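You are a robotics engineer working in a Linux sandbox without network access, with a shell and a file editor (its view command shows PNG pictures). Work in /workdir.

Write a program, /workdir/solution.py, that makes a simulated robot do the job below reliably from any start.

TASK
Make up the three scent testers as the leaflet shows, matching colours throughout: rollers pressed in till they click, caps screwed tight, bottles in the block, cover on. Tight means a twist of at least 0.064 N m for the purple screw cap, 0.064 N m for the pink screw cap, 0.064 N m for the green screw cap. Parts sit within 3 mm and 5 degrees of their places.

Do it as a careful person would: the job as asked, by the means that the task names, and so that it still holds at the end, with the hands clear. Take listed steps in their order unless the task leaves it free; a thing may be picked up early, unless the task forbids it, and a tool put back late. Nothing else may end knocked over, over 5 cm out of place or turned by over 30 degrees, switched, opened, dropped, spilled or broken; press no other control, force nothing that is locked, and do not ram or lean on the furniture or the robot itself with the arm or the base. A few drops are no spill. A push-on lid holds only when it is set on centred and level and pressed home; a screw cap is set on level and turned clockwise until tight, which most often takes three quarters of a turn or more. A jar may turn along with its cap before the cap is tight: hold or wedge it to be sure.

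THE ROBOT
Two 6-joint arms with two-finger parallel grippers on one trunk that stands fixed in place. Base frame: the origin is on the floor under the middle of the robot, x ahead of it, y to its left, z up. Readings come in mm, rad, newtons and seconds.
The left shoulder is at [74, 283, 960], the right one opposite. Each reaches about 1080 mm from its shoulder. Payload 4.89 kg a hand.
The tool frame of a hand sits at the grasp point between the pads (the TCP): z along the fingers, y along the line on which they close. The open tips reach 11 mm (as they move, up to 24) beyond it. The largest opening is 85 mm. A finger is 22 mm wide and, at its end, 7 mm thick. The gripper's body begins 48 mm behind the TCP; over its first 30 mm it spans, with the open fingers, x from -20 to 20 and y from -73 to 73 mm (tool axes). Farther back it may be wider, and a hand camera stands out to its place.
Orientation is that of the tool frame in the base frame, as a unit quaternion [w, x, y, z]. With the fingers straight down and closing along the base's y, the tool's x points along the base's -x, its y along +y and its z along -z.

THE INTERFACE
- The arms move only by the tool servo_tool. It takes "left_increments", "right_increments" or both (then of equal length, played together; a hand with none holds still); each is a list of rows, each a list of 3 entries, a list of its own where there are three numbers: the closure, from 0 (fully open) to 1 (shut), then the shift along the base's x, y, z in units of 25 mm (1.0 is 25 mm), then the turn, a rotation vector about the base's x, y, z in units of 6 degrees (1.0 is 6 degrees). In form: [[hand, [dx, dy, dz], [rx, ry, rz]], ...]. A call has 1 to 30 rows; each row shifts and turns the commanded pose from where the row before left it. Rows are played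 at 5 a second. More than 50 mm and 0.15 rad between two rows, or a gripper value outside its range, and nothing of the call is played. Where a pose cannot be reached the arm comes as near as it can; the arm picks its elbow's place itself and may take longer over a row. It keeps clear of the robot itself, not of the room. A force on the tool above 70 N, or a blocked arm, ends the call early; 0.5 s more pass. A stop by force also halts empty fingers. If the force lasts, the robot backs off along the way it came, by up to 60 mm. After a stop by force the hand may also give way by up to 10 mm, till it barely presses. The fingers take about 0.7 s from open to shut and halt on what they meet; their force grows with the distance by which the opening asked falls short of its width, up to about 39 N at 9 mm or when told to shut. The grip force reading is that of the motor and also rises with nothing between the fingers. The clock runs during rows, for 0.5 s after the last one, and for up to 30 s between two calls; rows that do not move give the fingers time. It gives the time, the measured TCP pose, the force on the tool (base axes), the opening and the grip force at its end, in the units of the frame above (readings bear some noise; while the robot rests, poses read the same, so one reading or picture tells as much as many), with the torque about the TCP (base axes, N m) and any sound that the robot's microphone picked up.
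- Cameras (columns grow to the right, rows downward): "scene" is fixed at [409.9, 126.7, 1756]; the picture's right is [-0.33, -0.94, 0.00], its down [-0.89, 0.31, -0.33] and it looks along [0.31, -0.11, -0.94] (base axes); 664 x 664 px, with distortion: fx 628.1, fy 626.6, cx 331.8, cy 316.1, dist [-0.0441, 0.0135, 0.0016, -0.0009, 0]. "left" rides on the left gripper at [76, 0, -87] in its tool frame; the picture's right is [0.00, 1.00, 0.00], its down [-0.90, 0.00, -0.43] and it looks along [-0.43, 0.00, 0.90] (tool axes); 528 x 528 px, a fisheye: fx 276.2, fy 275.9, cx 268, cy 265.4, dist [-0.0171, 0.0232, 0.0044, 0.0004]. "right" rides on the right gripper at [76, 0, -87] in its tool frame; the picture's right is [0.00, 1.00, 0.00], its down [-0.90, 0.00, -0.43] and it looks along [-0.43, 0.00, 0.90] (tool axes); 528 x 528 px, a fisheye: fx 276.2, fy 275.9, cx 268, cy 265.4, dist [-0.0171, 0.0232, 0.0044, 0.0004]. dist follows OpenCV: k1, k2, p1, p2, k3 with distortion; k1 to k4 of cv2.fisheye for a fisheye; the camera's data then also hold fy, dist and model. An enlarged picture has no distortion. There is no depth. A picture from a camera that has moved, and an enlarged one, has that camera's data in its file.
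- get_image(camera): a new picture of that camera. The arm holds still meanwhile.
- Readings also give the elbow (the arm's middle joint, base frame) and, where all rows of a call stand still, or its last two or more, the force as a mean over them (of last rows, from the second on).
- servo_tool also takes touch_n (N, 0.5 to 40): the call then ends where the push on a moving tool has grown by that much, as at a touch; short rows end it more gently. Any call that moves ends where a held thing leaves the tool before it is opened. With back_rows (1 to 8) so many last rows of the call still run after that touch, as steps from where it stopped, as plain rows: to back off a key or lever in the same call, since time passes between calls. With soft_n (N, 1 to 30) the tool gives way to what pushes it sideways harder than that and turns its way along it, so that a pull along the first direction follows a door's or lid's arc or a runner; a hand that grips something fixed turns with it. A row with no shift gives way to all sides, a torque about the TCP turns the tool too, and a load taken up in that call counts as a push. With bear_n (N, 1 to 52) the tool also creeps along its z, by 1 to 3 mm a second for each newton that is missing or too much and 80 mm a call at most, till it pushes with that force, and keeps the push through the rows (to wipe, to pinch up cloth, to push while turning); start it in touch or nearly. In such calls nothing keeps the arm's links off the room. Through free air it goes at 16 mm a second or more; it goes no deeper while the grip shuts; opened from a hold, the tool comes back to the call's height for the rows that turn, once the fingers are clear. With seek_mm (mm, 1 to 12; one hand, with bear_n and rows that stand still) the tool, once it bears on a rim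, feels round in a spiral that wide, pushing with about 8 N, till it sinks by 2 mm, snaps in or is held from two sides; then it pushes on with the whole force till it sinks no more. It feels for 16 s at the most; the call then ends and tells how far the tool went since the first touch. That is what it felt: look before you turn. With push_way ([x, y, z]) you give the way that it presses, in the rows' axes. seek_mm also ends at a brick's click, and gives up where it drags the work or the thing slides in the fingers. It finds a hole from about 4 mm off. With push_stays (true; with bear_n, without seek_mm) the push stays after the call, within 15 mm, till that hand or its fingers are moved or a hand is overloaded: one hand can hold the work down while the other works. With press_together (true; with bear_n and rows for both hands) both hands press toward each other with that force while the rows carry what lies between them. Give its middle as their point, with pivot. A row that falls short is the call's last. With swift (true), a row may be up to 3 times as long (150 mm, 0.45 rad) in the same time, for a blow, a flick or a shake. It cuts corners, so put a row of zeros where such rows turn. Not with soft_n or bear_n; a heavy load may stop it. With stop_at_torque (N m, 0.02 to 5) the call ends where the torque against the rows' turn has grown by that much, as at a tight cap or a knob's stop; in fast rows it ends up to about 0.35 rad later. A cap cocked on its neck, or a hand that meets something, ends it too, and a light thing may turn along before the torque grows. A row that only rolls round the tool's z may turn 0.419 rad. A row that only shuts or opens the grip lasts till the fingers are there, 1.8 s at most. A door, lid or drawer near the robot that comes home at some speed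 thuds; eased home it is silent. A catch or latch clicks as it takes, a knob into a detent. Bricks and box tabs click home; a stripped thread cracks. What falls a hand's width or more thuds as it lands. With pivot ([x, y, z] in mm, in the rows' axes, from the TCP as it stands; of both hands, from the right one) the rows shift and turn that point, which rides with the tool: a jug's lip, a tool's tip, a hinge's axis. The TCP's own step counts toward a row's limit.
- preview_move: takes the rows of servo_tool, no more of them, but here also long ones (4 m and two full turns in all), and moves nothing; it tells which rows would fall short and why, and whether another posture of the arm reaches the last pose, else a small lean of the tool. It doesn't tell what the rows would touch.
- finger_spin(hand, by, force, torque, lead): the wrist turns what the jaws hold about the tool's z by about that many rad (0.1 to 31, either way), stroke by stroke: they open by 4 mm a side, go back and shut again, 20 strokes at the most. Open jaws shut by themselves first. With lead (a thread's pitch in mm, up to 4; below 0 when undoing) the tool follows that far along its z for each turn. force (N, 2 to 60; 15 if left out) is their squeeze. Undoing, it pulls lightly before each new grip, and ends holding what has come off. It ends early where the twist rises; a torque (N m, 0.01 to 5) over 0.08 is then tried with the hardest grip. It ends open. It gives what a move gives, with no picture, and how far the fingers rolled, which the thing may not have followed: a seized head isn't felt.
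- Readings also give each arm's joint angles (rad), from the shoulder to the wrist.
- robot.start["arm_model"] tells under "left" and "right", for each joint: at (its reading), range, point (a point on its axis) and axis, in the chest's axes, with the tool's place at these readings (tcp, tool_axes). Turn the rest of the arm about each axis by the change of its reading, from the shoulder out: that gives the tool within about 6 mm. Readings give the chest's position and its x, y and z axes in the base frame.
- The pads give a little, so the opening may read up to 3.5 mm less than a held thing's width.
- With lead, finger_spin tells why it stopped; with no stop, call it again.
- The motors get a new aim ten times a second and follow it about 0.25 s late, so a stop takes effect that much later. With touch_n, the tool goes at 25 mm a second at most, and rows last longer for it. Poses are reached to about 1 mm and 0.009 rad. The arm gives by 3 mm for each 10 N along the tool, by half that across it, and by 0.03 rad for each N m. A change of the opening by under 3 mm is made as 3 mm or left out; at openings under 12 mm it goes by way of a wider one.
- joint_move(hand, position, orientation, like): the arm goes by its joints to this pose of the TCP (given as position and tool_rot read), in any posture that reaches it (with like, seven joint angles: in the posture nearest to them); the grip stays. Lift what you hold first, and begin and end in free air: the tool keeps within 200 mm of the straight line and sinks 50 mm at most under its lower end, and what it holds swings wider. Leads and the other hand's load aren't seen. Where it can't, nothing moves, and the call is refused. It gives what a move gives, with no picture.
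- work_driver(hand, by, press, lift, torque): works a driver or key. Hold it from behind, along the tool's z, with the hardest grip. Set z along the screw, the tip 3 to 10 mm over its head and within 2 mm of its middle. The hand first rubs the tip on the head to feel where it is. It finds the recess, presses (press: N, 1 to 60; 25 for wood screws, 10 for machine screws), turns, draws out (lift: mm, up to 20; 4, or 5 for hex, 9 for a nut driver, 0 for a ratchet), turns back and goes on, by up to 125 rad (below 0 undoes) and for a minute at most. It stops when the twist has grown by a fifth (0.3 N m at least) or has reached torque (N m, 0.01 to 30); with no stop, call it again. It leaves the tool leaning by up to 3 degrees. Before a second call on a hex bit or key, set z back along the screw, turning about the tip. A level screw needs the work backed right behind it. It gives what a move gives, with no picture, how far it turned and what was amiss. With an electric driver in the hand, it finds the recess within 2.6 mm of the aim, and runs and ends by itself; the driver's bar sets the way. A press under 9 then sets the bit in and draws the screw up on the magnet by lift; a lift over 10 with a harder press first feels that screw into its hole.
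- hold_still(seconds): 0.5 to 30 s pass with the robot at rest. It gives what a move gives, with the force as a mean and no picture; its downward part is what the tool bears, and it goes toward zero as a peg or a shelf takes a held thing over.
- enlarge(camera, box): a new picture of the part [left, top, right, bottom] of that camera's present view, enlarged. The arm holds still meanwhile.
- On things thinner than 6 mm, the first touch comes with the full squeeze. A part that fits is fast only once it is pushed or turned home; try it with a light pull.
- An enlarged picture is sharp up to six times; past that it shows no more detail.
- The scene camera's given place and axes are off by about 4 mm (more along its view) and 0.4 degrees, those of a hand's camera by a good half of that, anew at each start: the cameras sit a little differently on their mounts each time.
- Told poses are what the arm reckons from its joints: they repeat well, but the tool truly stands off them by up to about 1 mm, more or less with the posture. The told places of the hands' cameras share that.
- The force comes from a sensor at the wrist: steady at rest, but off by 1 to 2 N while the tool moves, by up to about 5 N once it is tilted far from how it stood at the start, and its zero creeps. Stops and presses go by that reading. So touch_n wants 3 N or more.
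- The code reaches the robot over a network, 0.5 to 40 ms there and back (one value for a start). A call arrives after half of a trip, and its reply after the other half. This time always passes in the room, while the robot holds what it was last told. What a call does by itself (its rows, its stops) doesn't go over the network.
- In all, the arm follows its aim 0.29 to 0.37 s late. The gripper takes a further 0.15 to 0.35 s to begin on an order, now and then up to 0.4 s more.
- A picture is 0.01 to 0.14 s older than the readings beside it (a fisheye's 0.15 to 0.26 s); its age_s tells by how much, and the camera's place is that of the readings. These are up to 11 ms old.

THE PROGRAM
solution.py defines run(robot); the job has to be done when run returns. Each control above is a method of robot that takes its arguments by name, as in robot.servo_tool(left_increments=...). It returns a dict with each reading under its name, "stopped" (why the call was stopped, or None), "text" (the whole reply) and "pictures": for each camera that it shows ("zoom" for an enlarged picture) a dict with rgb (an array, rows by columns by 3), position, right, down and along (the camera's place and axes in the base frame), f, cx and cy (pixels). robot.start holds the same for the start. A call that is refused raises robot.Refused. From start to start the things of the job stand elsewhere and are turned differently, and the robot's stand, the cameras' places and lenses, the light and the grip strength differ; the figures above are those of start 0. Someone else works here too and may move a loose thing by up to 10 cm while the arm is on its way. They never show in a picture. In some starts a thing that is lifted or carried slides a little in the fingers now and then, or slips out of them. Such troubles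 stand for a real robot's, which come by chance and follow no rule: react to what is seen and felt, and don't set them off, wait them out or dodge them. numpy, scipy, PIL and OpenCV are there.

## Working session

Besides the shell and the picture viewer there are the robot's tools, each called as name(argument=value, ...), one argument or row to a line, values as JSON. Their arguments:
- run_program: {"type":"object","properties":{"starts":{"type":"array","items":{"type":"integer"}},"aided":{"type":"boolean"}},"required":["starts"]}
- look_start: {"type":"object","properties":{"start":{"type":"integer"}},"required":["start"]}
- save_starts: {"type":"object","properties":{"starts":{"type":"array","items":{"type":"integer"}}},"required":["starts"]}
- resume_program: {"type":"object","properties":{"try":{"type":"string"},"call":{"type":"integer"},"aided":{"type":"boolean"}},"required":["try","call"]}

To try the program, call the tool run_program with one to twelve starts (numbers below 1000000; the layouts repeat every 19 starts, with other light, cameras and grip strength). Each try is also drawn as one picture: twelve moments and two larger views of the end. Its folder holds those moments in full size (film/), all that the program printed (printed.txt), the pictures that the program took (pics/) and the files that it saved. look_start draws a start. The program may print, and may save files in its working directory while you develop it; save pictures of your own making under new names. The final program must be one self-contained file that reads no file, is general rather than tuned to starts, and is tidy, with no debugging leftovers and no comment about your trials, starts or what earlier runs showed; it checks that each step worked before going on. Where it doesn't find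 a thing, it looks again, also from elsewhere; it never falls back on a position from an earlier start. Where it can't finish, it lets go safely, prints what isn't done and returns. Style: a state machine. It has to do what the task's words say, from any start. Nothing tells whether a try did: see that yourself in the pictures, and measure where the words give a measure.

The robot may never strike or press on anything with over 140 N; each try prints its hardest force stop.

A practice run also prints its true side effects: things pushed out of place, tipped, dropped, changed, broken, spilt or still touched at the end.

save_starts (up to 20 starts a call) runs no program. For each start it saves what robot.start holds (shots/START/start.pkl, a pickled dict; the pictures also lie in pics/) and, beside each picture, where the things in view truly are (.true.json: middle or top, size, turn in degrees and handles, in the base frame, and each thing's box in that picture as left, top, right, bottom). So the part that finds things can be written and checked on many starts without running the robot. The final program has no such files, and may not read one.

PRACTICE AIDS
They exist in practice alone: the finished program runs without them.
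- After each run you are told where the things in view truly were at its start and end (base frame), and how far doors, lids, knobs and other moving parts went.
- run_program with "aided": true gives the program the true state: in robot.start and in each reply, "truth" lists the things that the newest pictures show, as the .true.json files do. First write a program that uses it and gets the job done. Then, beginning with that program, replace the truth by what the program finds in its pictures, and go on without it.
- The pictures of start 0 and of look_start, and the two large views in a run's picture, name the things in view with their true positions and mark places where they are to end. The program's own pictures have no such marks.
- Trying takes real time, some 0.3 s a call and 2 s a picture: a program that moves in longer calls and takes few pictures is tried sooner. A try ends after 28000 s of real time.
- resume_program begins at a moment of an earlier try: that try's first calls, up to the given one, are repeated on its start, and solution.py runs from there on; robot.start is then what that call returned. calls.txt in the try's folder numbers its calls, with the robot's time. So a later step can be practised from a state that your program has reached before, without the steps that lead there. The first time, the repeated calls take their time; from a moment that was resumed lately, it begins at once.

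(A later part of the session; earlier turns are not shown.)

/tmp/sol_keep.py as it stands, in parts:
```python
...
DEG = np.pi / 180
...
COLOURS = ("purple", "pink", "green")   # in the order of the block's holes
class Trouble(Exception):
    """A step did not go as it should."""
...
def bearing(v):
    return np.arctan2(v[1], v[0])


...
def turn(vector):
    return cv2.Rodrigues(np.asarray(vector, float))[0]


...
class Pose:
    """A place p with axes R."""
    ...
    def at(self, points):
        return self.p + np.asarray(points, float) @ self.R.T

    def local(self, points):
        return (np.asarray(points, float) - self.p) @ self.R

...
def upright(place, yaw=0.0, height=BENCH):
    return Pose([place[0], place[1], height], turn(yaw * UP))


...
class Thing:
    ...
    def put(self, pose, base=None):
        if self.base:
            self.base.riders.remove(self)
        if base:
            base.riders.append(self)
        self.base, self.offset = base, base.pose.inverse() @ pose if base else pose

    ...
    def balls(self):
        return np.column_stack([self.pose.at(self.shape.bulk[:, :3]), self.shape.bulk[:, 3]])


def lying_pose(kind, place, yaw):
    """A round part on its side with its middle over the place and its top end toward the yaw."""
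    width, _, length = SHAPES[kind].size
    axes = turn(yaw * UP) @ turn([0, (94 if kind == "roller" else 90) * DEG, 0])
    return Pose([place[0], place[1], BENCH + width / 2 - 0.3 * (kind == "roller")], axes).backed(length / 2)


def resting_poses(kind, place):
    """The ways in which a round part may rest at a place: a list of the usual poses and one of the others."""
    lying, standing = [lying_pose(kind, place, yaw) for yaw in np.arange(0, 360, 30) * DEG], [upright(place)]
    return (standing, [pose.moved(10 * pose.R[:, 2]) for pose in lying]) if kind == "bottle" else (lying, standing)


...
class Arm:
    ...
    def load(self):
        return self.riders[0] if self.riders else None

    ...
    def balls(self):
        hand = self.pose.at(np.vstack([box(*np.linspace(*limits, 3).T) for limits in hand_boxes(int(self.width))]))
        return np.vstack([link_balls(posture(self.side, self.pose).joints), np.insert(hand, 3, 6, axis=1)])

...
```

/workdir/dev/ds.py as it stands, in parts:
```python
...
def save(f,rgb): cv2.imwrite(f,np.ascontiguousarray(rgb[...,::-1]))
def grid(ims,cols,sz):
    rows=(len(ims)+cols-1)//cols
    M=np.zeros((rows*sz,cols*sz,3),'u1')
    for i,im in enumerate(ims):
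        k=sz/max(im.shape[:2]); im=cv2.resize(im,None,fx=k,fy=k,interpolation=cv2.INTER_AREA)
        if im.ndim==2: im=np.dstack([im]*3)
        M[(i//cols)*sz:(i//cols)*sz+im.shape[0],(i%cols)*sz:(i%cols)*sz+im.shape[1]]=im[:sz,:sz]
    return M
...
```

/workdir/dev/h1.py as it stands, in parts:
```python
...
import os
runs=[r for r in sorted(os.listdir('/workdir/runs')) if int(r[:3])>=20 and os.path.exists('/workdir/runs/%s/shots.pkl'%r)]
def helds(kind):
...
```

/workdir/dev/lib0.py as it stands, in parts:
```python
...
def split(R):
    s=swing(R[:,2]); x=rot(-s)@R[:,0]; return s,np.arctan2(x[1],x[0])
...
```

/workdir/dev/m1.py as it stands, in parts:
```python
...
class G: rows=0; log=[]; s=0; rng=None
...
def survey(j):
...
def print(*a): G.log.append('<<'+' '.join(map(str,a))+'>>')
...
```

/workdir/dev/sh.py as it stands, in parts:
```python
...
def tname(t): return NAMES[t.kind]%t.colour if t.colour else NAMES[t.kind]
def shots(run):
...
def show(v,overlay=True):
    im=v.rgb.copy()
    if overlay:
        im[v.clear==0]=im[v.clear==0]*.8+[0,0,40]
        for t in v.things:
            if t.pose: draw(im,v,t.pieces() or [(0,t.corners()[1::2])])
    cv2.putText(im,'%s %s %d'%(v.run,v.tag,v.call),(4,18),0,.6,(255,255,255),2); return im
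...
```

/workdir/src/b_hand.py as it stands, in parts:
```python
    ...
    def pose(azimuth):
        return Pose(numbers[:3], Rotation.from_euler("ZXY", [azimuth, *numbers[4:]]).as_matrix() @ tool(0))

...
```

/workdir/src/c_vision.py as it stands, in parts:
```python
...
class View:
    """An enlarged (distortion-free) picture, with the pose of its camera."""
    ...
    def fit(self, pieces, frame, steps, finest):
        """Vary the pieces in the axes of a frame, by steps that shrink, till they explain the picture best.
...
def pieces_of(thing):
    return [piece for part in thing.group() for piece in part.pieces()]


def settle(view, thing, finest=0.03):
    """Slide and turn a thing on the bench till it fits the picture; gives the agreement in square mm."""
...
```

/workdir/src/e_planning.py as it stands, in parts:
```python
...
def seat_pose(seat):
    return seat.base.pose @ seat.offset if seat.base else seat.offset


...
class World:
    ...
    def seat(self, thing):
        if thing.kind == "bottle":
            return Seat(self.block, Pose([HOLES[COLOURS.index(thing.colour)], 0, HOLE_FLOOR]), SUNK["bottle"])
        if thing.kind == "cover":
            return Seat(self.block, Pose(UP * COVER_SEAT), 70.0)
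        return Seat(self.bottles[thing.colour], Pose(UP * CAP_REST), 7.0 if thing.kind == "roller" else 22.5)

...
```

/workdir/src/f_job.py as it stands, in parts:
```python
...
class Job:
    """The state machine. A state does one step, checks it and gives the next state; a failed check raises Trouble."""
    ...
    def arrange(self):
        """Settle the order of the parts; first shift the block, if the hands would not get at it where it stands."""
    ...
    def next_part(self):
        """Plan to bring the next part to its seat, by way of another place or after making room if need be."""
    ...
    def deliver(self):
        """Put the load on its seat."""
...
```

```bash
cd /workdir && ls runs/028_start16/pics | head -70 | tr '\n' ' '; cat dev/ds.py | head -50; ls dev; cat runs/028_start16/pics/$(ls runs/028_start16/pics | grep json | sed -n 12p) | head -c 900
```

```text
000_left.json 000_left.png 000_right.json 000_right.png 000_scene.json 000_scene.png 006_zoom.json 006_zoom.png 009_zoom.json 009_zoom.png 013_zoom.json 013_zoom.png 015_zoom.json 015_zoom.png 018_zoom.json 018_zoom.png 019_zoom.json 019_zoom.png 022_zoom.json 022_zoom.png 023_zoom.json 023_zoom.png 026_zoom.json 026_zoom.png 027_zoom.json 027_zoom.png 028_zoom.json 028_zoom.png 029_zoom.json 029_zoom.png 030_zoom.json 030_zoom.png 032_zoom.json 032_zoom.png 036_zoom.json 036_zoom.png 037_zoom.json 037_zoom.png 038_zoom.json 038_zoom.png 039_zoom.json 039_zoom.png 040_zoom.json 040_zoom.png 041_zoom.json 041_zoom.png 042_zoom.json 042_zoom.png 043_zoom.json 043_zoom.png 044_zoom.json 044_zoom.png 045_zoom.json 045_zoom.png 048_zoom.json 048_zoom.png 052_zoom.json 052_zoom.png 053_zoom.json 053_zoom.png 054_zoom.json 054_zoom.png 055_zoom.json 055_zoom.png 057_zoom.json 057_zoom.png 058_zoom.json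 058_zoom.png 059_zoom.json 059_zoom.png import pickle, cv2, numpy as np, glob
def load(s):
    f=glob.glob('/workdir/runs/01[45]_start%d/data.pkl'%s)[0]
    D=pickle.load(open(f,'rb'))
    for d in D['data']:
        d['rgb']=cv2.imdecode(d.pop('png'),1)
    return D
def save(f,rgb): cv2.imwrite(f,np.ascontiguousarray(rgb[...,::-1]))
def grid(ims,cols,sz):
    rows=(len(ims)+cols-1)//cols
    M=np.zeros((rows*sz,cols*sz,3),'u1')
    for i,im in enumerate(ims):
        k=sz/max(im.shape[:2]); im=cv2.resize(im,None,fx=k,fy=k,interpolation=cv2.INTER_AREA)
        if im.ndim==2: im=np.dstack([im]*3)
        M[(i//cols)*sz:(i//cols)*sz+im.shape[0],(i%cols)*sz:(i%cols)*sz+im.shape[1]]=im[:sz,:sz]
    return M
from scipy.spatial.transform import Rotation as Rot
MC=np.array([[0,-.9029,-.4299],[1,0,0],[0,-.4299,.9029]])
def load2(s):
    D=load(s)
    for d in D['data']:
        C=Rot.from_matrix(np.column_stack([d['right'],d['down'],d['along']])).as_matrix(); R=C@MC.T
        d['pose']=(d['pose'][0],R); d['position']=d['pose'][0]+R@[75.7,0,-87.3]; d['right'],d['down'],d['along']=C.T
    return D
b1.py
b2.py
c1.py
cal.pkl
cal.py
cal2.pkl
cal2.py
col.pkl
col.py
col2.py
col3.py
cv1.py
ds.py
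e1.py
e10.py
e11.py
e12.py
e2.py
e3.py
e4.py
e5.py
e6.py
e7.py
e8.py
e9.py
ed.py
h1.py
haze.py
inject.py
k2.py
k3.py
k4.py
k5.py
k6.py
lib0.py
m1.py
meas.py
p1.py
p2.py
p3.py
sh.py
sum.sh
t1.py
t2.py
t3.py
t4.py
t5.py
t6.py
t7.py
tail.py
truth.pkl
w1.py
{"position": [696.6, 189.8, 1108.2], "right": [1.0, 0.0028, -0.0013], "down": [0.0031, -0.904, 0.4275], "along": [0.0001, -0.4275, -0.904], "f": 305.4, "cx": 263.8, "cy": 445.7, "age_s": 0.185}
```

```bash
cd /workdir && cat >> dev/sh.py <<'E'
E
cat > dev/pv.py <<'E'
import sys,json,os; sys.path.insert(0,'/workdir/dev')
from sh import *
def pics(run,rng=None):
    d=glob.glob('/workdir/runs/%s*/pics'%run)[0]; out=[]
    for f in sorted(os.listdir(d)):
        if f.endswith('zoom.json') and (rng is None or int(f[:3]) in rng):
            j=json.load(open(d+'/'+f)); j['rgb']=cv2.imread(d+'/'+f[:-4]+'png')[...,::-1].copy()
            R=Rotation.from_matrix(np.column_stack([j[k] for k in('right','down','along')])).as_matrix()
            v=View(j,Pose(j['position'],R)); v.call=int(f[:3]); v.run=run; v.tag=''; v.things=[]; out.append(v)
    return out
if __name__=='__main__':
    save('/tmp/a.png',grid([show(v,False) for v in pics(sys.argv[1],eval(sys.argv[2]))],int(sys.argv[3]),int(sys.argv[4])))
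E
python3 dev/pv.py 028_start16 "range(22,33)" 4 400
```

```text
(no output)
```

View /tmp/a.png

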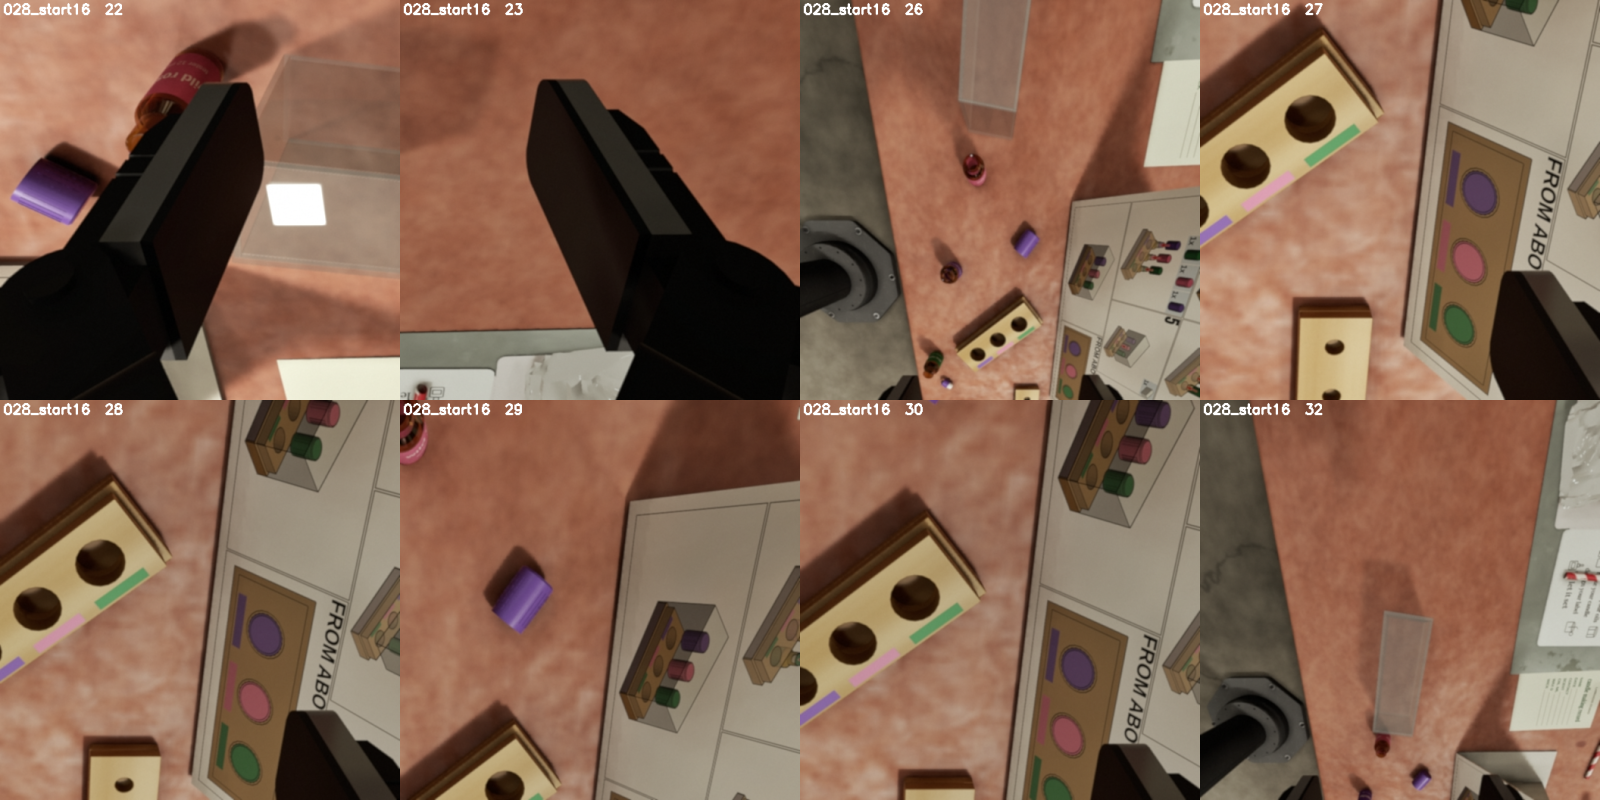

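```bash
cd /workdir && python3 dev/pv.py 028_start16 "range(33,80)" 8 200; ls runs/028_start16/pics | grep zoom.png | sed -n '15,70p' | cut -c1-3 | tr '\n' ' '
```

```text
036 037 038 039 040 041 042 043 044 045 048 052 053 054 055 057 058 059 063 066 070 072 073 076 080 081 083 086 090 091 093 094 097 098 102 103 105 107 111 112 113 114 117 121 122 123 124 125 126 127 128 129 130 132 136 137 
```

View /tmp/a.png

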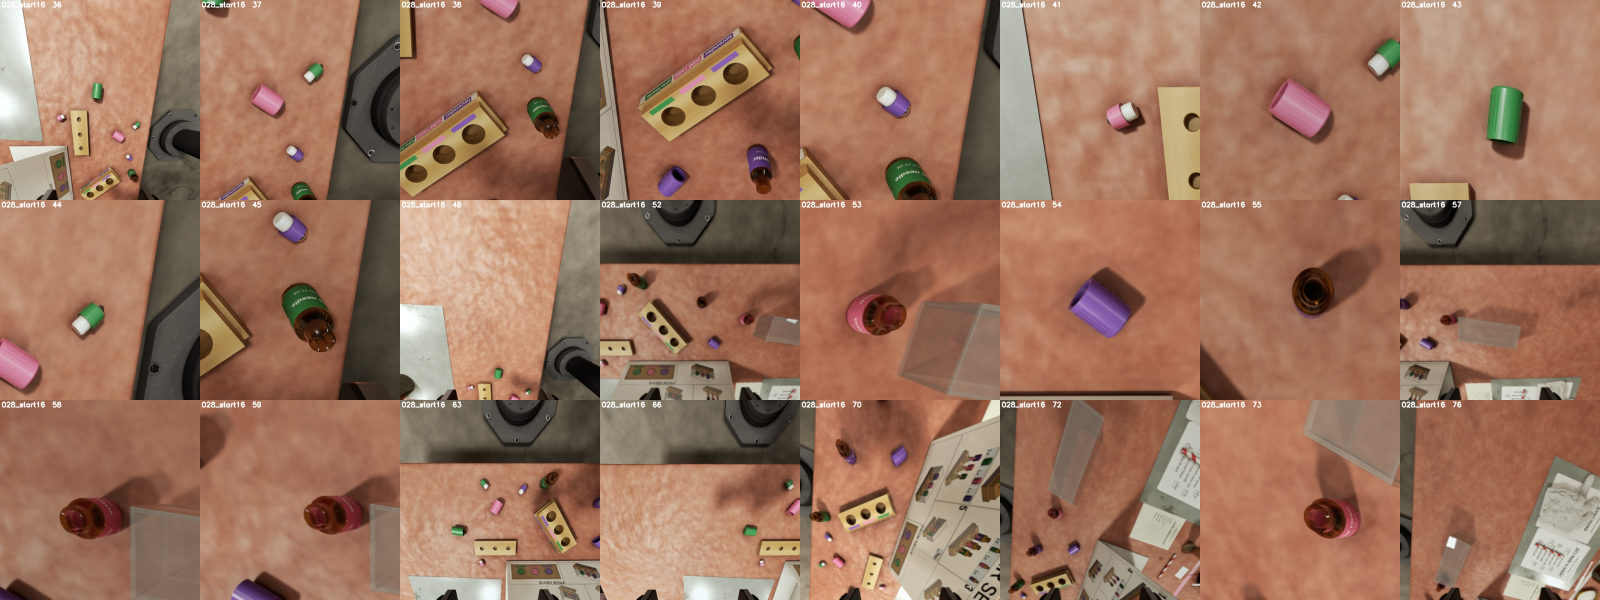

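```bash
cd /workdir && cat dev/m1.py; head -3 runs/028_start17/log.txt; cat dev/ed.py
```

```text
"""whole job with a kinematic mock robot and perfect vision"""
import sys,time,pickle; sys.path.insert(0,'/workdir/dev')
exec(''.join(open('/workdir/src/'+f).read() for f in('a_geometry.py','b_hand.py','c_vision.py','d_arm.py','e_planning.py','f_job.py')))
np.set_printoptions(precision=0,suppress=True,linewidth=200)
NAMES={'bottle':'%s tester bottle','cap':'%s screw cap','roller':'%s roller','block':'tester block','cover':'clear cover','rack':'roller rack'}
TRUTH=pickle.load(open('/workdir/dev/truth.pkl','rb'))
def true_pose(th,t):
    if th.kind in('roller','cap'): return lying_pose(th.kind,t['centre'],t['yaw']*DEG+np.pi*(th.kind=='cap'))
    return upright(t['centre'],t['yaw']*DEG)
class R:
    class Refused(Exception): pass
    start={h+k:v for h,sg in SIDES.items() for k,v in(('_position',[580,300*sg,1030]),('_tool_rot',[0,0,1,0]),('_grip_width',85),('_force',[0,0,0]),('_ft_torque',[0,0,0]))}
class G: rows=0; log=[]; s=0; rng=None
def play(a,steps,**k):
    for sh,an in steps: a.pose=Pose(a.pose.p+sh,turn(an)@a.pose.R)
    G.rows+=len(steps)
    if 'bear_n' in k:
        a.sounds.append('snap'); a.pose=a.pose.moved(-2.4*UP)
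Arm.play=play
def open_to(a,w):
    a.closure=1-w/OPEN
    if not(w==0 and a.load): a.width=w
Arm.open_to=open_to
def approach(a,g): a.pose=g; return True
Arm.approach=approach; Arm.look=lambda *a:None; Arm.view=lambda *a:None
trace_cover=lambda v,p,s:(p,1); trace_block=lambda v,b:True
Job.look=lambda *a:None; Job.sight_loose=lambda *a:None; Job.twist=lambda *a:True
def grasp(j,a,goal,grip,t): a.pose=goal; a.width=grip.width; a.closure=1
def lower(j,a,goal,d): a.pose=goal
Job.grasp=grasp; Job.lower=lower
def survey(j):
    T=TRUTH[G.s%19]; w=j.world
    for th in w.things: th.put(true_pose(th,T[NAMES[th.kind]%th.colour if th.colour else NAMES[th.kind]]))
    L=upright(T['leaflet']['centre'],(T['leaflet']['yaw']+90)*DEG); w.set_limits(T['roller rack']['centre'][0]-(230 if G.s%19<2 else 207)+G.rng.uniform(-3,3),L.moved(-89*L.R[:,0]))
    for th in w.things: th.put(th.pose.moved(G.rng.normal(0,1,3)*[1,1,0]))
    if G.s>=38:
        for th in G.rng.choice(w.things,2):
            for k in range(50):
                P=Pose(th.pose.p+G.rng.uniform(30,100)*heading(G.rng.uniform(0,7)),turn(UP*G.rng.uniform(-.5,.5))@th.pose.R)
                if w.is_free(th,P,6): th.put(P); G.log.append('moved '+str(th)); break
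    return j.choose
Job.survey=survey
def scan(j,a,tumbled):
    j.n=getattr(j,'n',0)+1
    if j.n%4==0: j.missing.clear()
Job.scan=scan
_adopt=Job.adopt
def adopt(j,plans,t):
    r=_adopt(j,plans,t); p=j.plan; th=p.thing
    G.log.append('%s%s%s:%s%d(%.0f)'%('' if p.seat.base else 'RELAY-',(th.colour or '')[:2],th.kind[0].upper() if th.colour else th.kind,p.arm.name[0],p.lean,p.score)); return r
Job.adopt=adopt
SETBACKS=4
def print(*a): G.log.append('<<'+' '.join(map(str,a))+'>>')
import builtins
if __name__=='__main__':
  for s in eval(sys.argv[1]):
    G.s,G.rows,G.log,G.rng=s,0,[],np.random.default_rng(s); t0=time.time(); run(R)
    odd=[l for l in G.log[:-1] if l.startswith(('<<','RELAY','moved'))] if len(sys.argv)<3 else G.log[:-1]
    builtins.print(s,'%.0fs'%(time.time()-t0),G.rows,' '.join(odd),'' if 'made up' in G.log[-1] else G.log[-1],flush=True)
  21 #12 survey 595.0 [865.3 -18.5 750. ]
  30 #19 calibrated [(array([-0.7, -1.2, -2.9]), array([ 0. , -0.1, -0. ])), (array([-0.9, -1. ,  1.6]), array([-0. ,  0.3,  0.1]))]
  64 #48 searched; missing []
A,B,C,D,E,F=['/workdir/src/'+f for f in('a_geometry.py','b_hand.py','c_vision.py','d_arm.py','e_planning.py','f_job.py')]; T='/workdir/dev/tail.py'
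def sub(f,a,b):
    s=open(f).read(); assert s.count(a)==1,(f,a,s.count(a)); open(f,'w').write(s.replace(a,b))
def between(f,a,b,new):
    s=open(f).read(); assert s.count(a)==1,(f,a,s.count(a)); i=s.index(a); j=s.index(b,i+1); open(f,'w').write(s[:i]+new+s[j:])
```

```bash
cd /workdir && cat > dev/m2.py <<'E'
"""dead ends: a roller/cap/bottle dropped at a random place while the testers stand in the block"""
import sys; sys.path.insert(0,'/workdir/dev')
exec(open('/workdir/dev/m1.py').read().split("if __name__")[0])
def case(s):
    G.s,G.log,G.rng=s%19,[],np.random.default_rng(s); j=Job(R); survey(j); w=j.world; j.missing.clear(); rng=G.rng
    for a in j.arms: a.pose=a.home
    for k in range(3):
        st=j.arrange()
        if j.order: break
        st(); j.deliver()
    kind=rng.choice(['roller','roller','cap','cap','bottle']); col=rng.choice(COLOURS); th=next(t for t in w.things if t.kind==kind and t.colour==col)
    for t in w.things:
        if t.colour and t is not th and (t.kind=='bottle' or (t.kind=='roller' and kind=='cap')): t.put(seat_pose(w.seat(t)),w.seat(t).base); j.fast.add(t)
    home=th.pose.p
    while True:
        c=(w.block.pose.p if rng.random()<.5 else home)+rng.normal(0,55,3)*[1,1,0]
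        P=lying_pose(kind,c,rng.uniform(0,7))
        if kind=='cap' and rng.random()<.3: P=upright(c) if rng.random()<.5 else Pose([c[0],c[1],781],turn([np.pi,0,0]))
        b=np.column_stack([P.at(th.shape.bulk[:,:3]),th.shape.bulk[:,3]]); o=np.vstack([t.balls() for t in w.things if t is not th])
        L=w.leaflet.local(b[:,:3]); inside=any(np.all(abs(t.pose.local(c)[:2])<np.array(t.shape.size[:2])/2) for t in (w.block,w.cover,w.rack))
        if not inside and (cdist(b[:,:3],o[:,:3])-b[:,3:]-o[:,3]).min()>0 and c[0]>w.edge+5 and (L[:,0]+b[:,3]<np.where(abs(L[:,1])<175,0,60)).all(): break
    th.put(P); j.order=[th]; n=0
    try:
        while th.base is None or th.base in j.arms:
            j.next_part()(); j.deliver(); n+=1
            if n>5: raise Trouble('loop')
        res='ok'
    except Trouble as e: res='FAIL '+str(e)[:22]
    near=min((t for t in w.things if t is not th),key=lambda t:cdist(b[:,:3],t.balls()[:,:3]).min())
    return res,'%d %s %s at %s yaw %.0f up %.0f leaflet %s near %s %.0f'%(s,res,th,P.p[:2],bearing(P.R[:,2])/DEG,P.R[2,2],w.leaflet.local(c)[:2],near,(cdist(b[:,:3],near.balls()[:,:3])-b[:,3:]-near.balls()[:,3]).min()),' '.join(G.log)
bad=[]; S=eval(sys.argv[1])
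for s in S:
    r,txt,log=case(s)
    if r!='ok': bad.append(s)
    if r!='ok' or len(sys.argv)>2: builtins.print(txt,log,flush=True)
builtins.print(len(bad),'of',len(S),bad)
E
export OMP_NUM_THREADS=1; time (python3 dev/m2.py "range(0,100)" > /tmp/o1 2>&1 & python3 dev/m2.py "range(100,200)" > /tmp/o2 2>&1; wait); cat /tmp/o1 /tmp/o2 | cut -c1-200
```

```text
12 FAIL there is no way to han green roller at [850. -21.] yaw 68 up -0 leaflet [-13. -34.] near block 19 
63 FAIL there is no way to han pink roller at [716. -43.] yaw 35 up -0 leaflet [-232.  -36.] near purple roller 9 RELAY-block:l0(18)
65 FAIL there is no way to han green roller at [916.  76.] yaw 48 up -0 leaflet [-21. -46.] near block 45 
82 FAIL there is no way to han green cap at [930.  32.] yaw 82 up 0 leaflet [-21.  33.] near block 22 RELAY-block:l12(19)
86 FAIL there is no way to han purple roller at [936.  55.] yaw 31 up -0 leaflet [-62.  39.] near green cap 22 RELAY-block:l0(22)
88 FAIL there is no way to han pink roller at [ 859. -152.] yaw 87 up -0 leaflet [ -11. -164.] near rack 31 
6 of 100 [12, 63, 65, 82, 86, 88]
155 FAIL there is no way to han pink cap at [ 794. -118.] yaw -64 up 0 leaflet [ -94. -192.] near rack 13 
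165 FAIL there is no way to han purple roller at [879. 140.] yaw -133 up -0 leaflet [-24.  22.] near block 26 
168 FAIL there is no way to han green cap at [ 711. -198.] yaw 81 up 0 leaflet [ -81. -243.] near rack 0 
177 FAIL there is no way to han green roller at [927.  23.] yaw -93 up -0 leaflet [-29.  -2.] near block 31 RELAY-block:l12(21)
181 FAIL there is no way to han purple roller at [935. -14.] yaw -46 up -0 leaflet [-68. -44.] near green cap 18 RELAY-block:l12(22)
186 FAIL there is no way to han purple roller at [837.  53.] yaw 2 up -0 leaflet [-96.  -7.] near block 1 
188 FAIL there is no way to han purple bottle at [ 829. -165.] yaw 178 up 0 leaflet [ -69. -140.] near rack 1 
192 FAIL there is no way to han pink bottle at [ 857. -164.] yaw 52 up 0 leaflet [-51. -57.] near green roller 47 
197 FAIL there is no way to han pink roller at [834. 111.] yaw -84 up -0 leaflet [-11.  90.] near block 27 
9 of 100 [155, 165, 168, 177, 181, 186, 188, 192, 197]
real	7m10.550s
user	13m23.726s
sys	0m1.182s
```

```bash
cd /workdir && cat > dev/h2.py <<'E'
import sys; sys.path.insert(0,'/workdir/dev')
from sh import *
import os
runs=[r for r in sorted(os.listdir('/workdir/runs')) if int(r[:3])>=int(sys.argv[1]) and os.path.exists('/workdir/runs/%s/shots.pkl'%r)]
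n=0; M=[]
for r in runs[int(sys.argv[2])::2]:
    for v in shots(r):
        t=v.things[0]
        if v.tag=='loose' and t.colour and tname(t) in v.truth and t.pose:
            T=v.truth[tname(t)]
            if np.linalg.norm(t.middle-T['centre'])>10: continue
            place=t.middle; A=[]
            for poses in resting_poses(t.kind,place):
                best=-999
                def rough(p): t.put(p); return v.fit(pieces_of(t),p,np.zeros(6),2)[1]
                for p in sorted(poses,key=rough)[-2:]:
                    t.put(p); best=max(best,settle(v,t,0.12))
                A.append(best)
            usual=(45<T['tilt']<135)!=(t.kind=='bottle')
            right,wrong=A if usual else A[::-1]
            M.append((wrong/right if right>0 else 9,r,v.call,str(t),T['tilt'],round(right),round(wrong)))
for m in sorted(M)[::-1][:9]: print('%.2f'%m[0],*m[1:])
print(len(M))
E
export OMP_NUM_THREADS=1; python3 dev/h2.py 23 0 > /tmp/o1 & python3 dev/h2.py 23 1 > /tmp/o2; wait; cat /tmp/o1 /tmp/o2
```

```text
0.88 024_start3 314 green cap 90 742 656
0.88 028_start14 372 pink cap 90 773 683
0.88 026_start11 455 green cap 90 753 664
0.88 028_start0 282 purple cap 90 767 676
0.88 023_start1 261 purple cap 90 764 672
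0.88 024_start6 239 pink cap 90 775 681
0.88 026_start9 314 pink cap 90 755 663
0.88 023_start5 210 pink cap 90 752 659
0.88 028_start0 372 green cap 90 724 634
110
0.94 028_start16 452 pink cap 0 810 758
0.91 028_start18 203 pink cap 90 750 684
0.89 024_start4 246 pink cap 90 760 679
0.89 026_start12 434 green cap 90 709 633
0.89 028_start13 248 pink cap 90 775 691
0.89 026_start8 363 purple cap 90 770 685
0.89 026_start8 396 purple cap 90 647 575
0.89 028_start18 289 purple cap 90 752 667
0.88 028_start13 417 green cap 90 718 636
127
```

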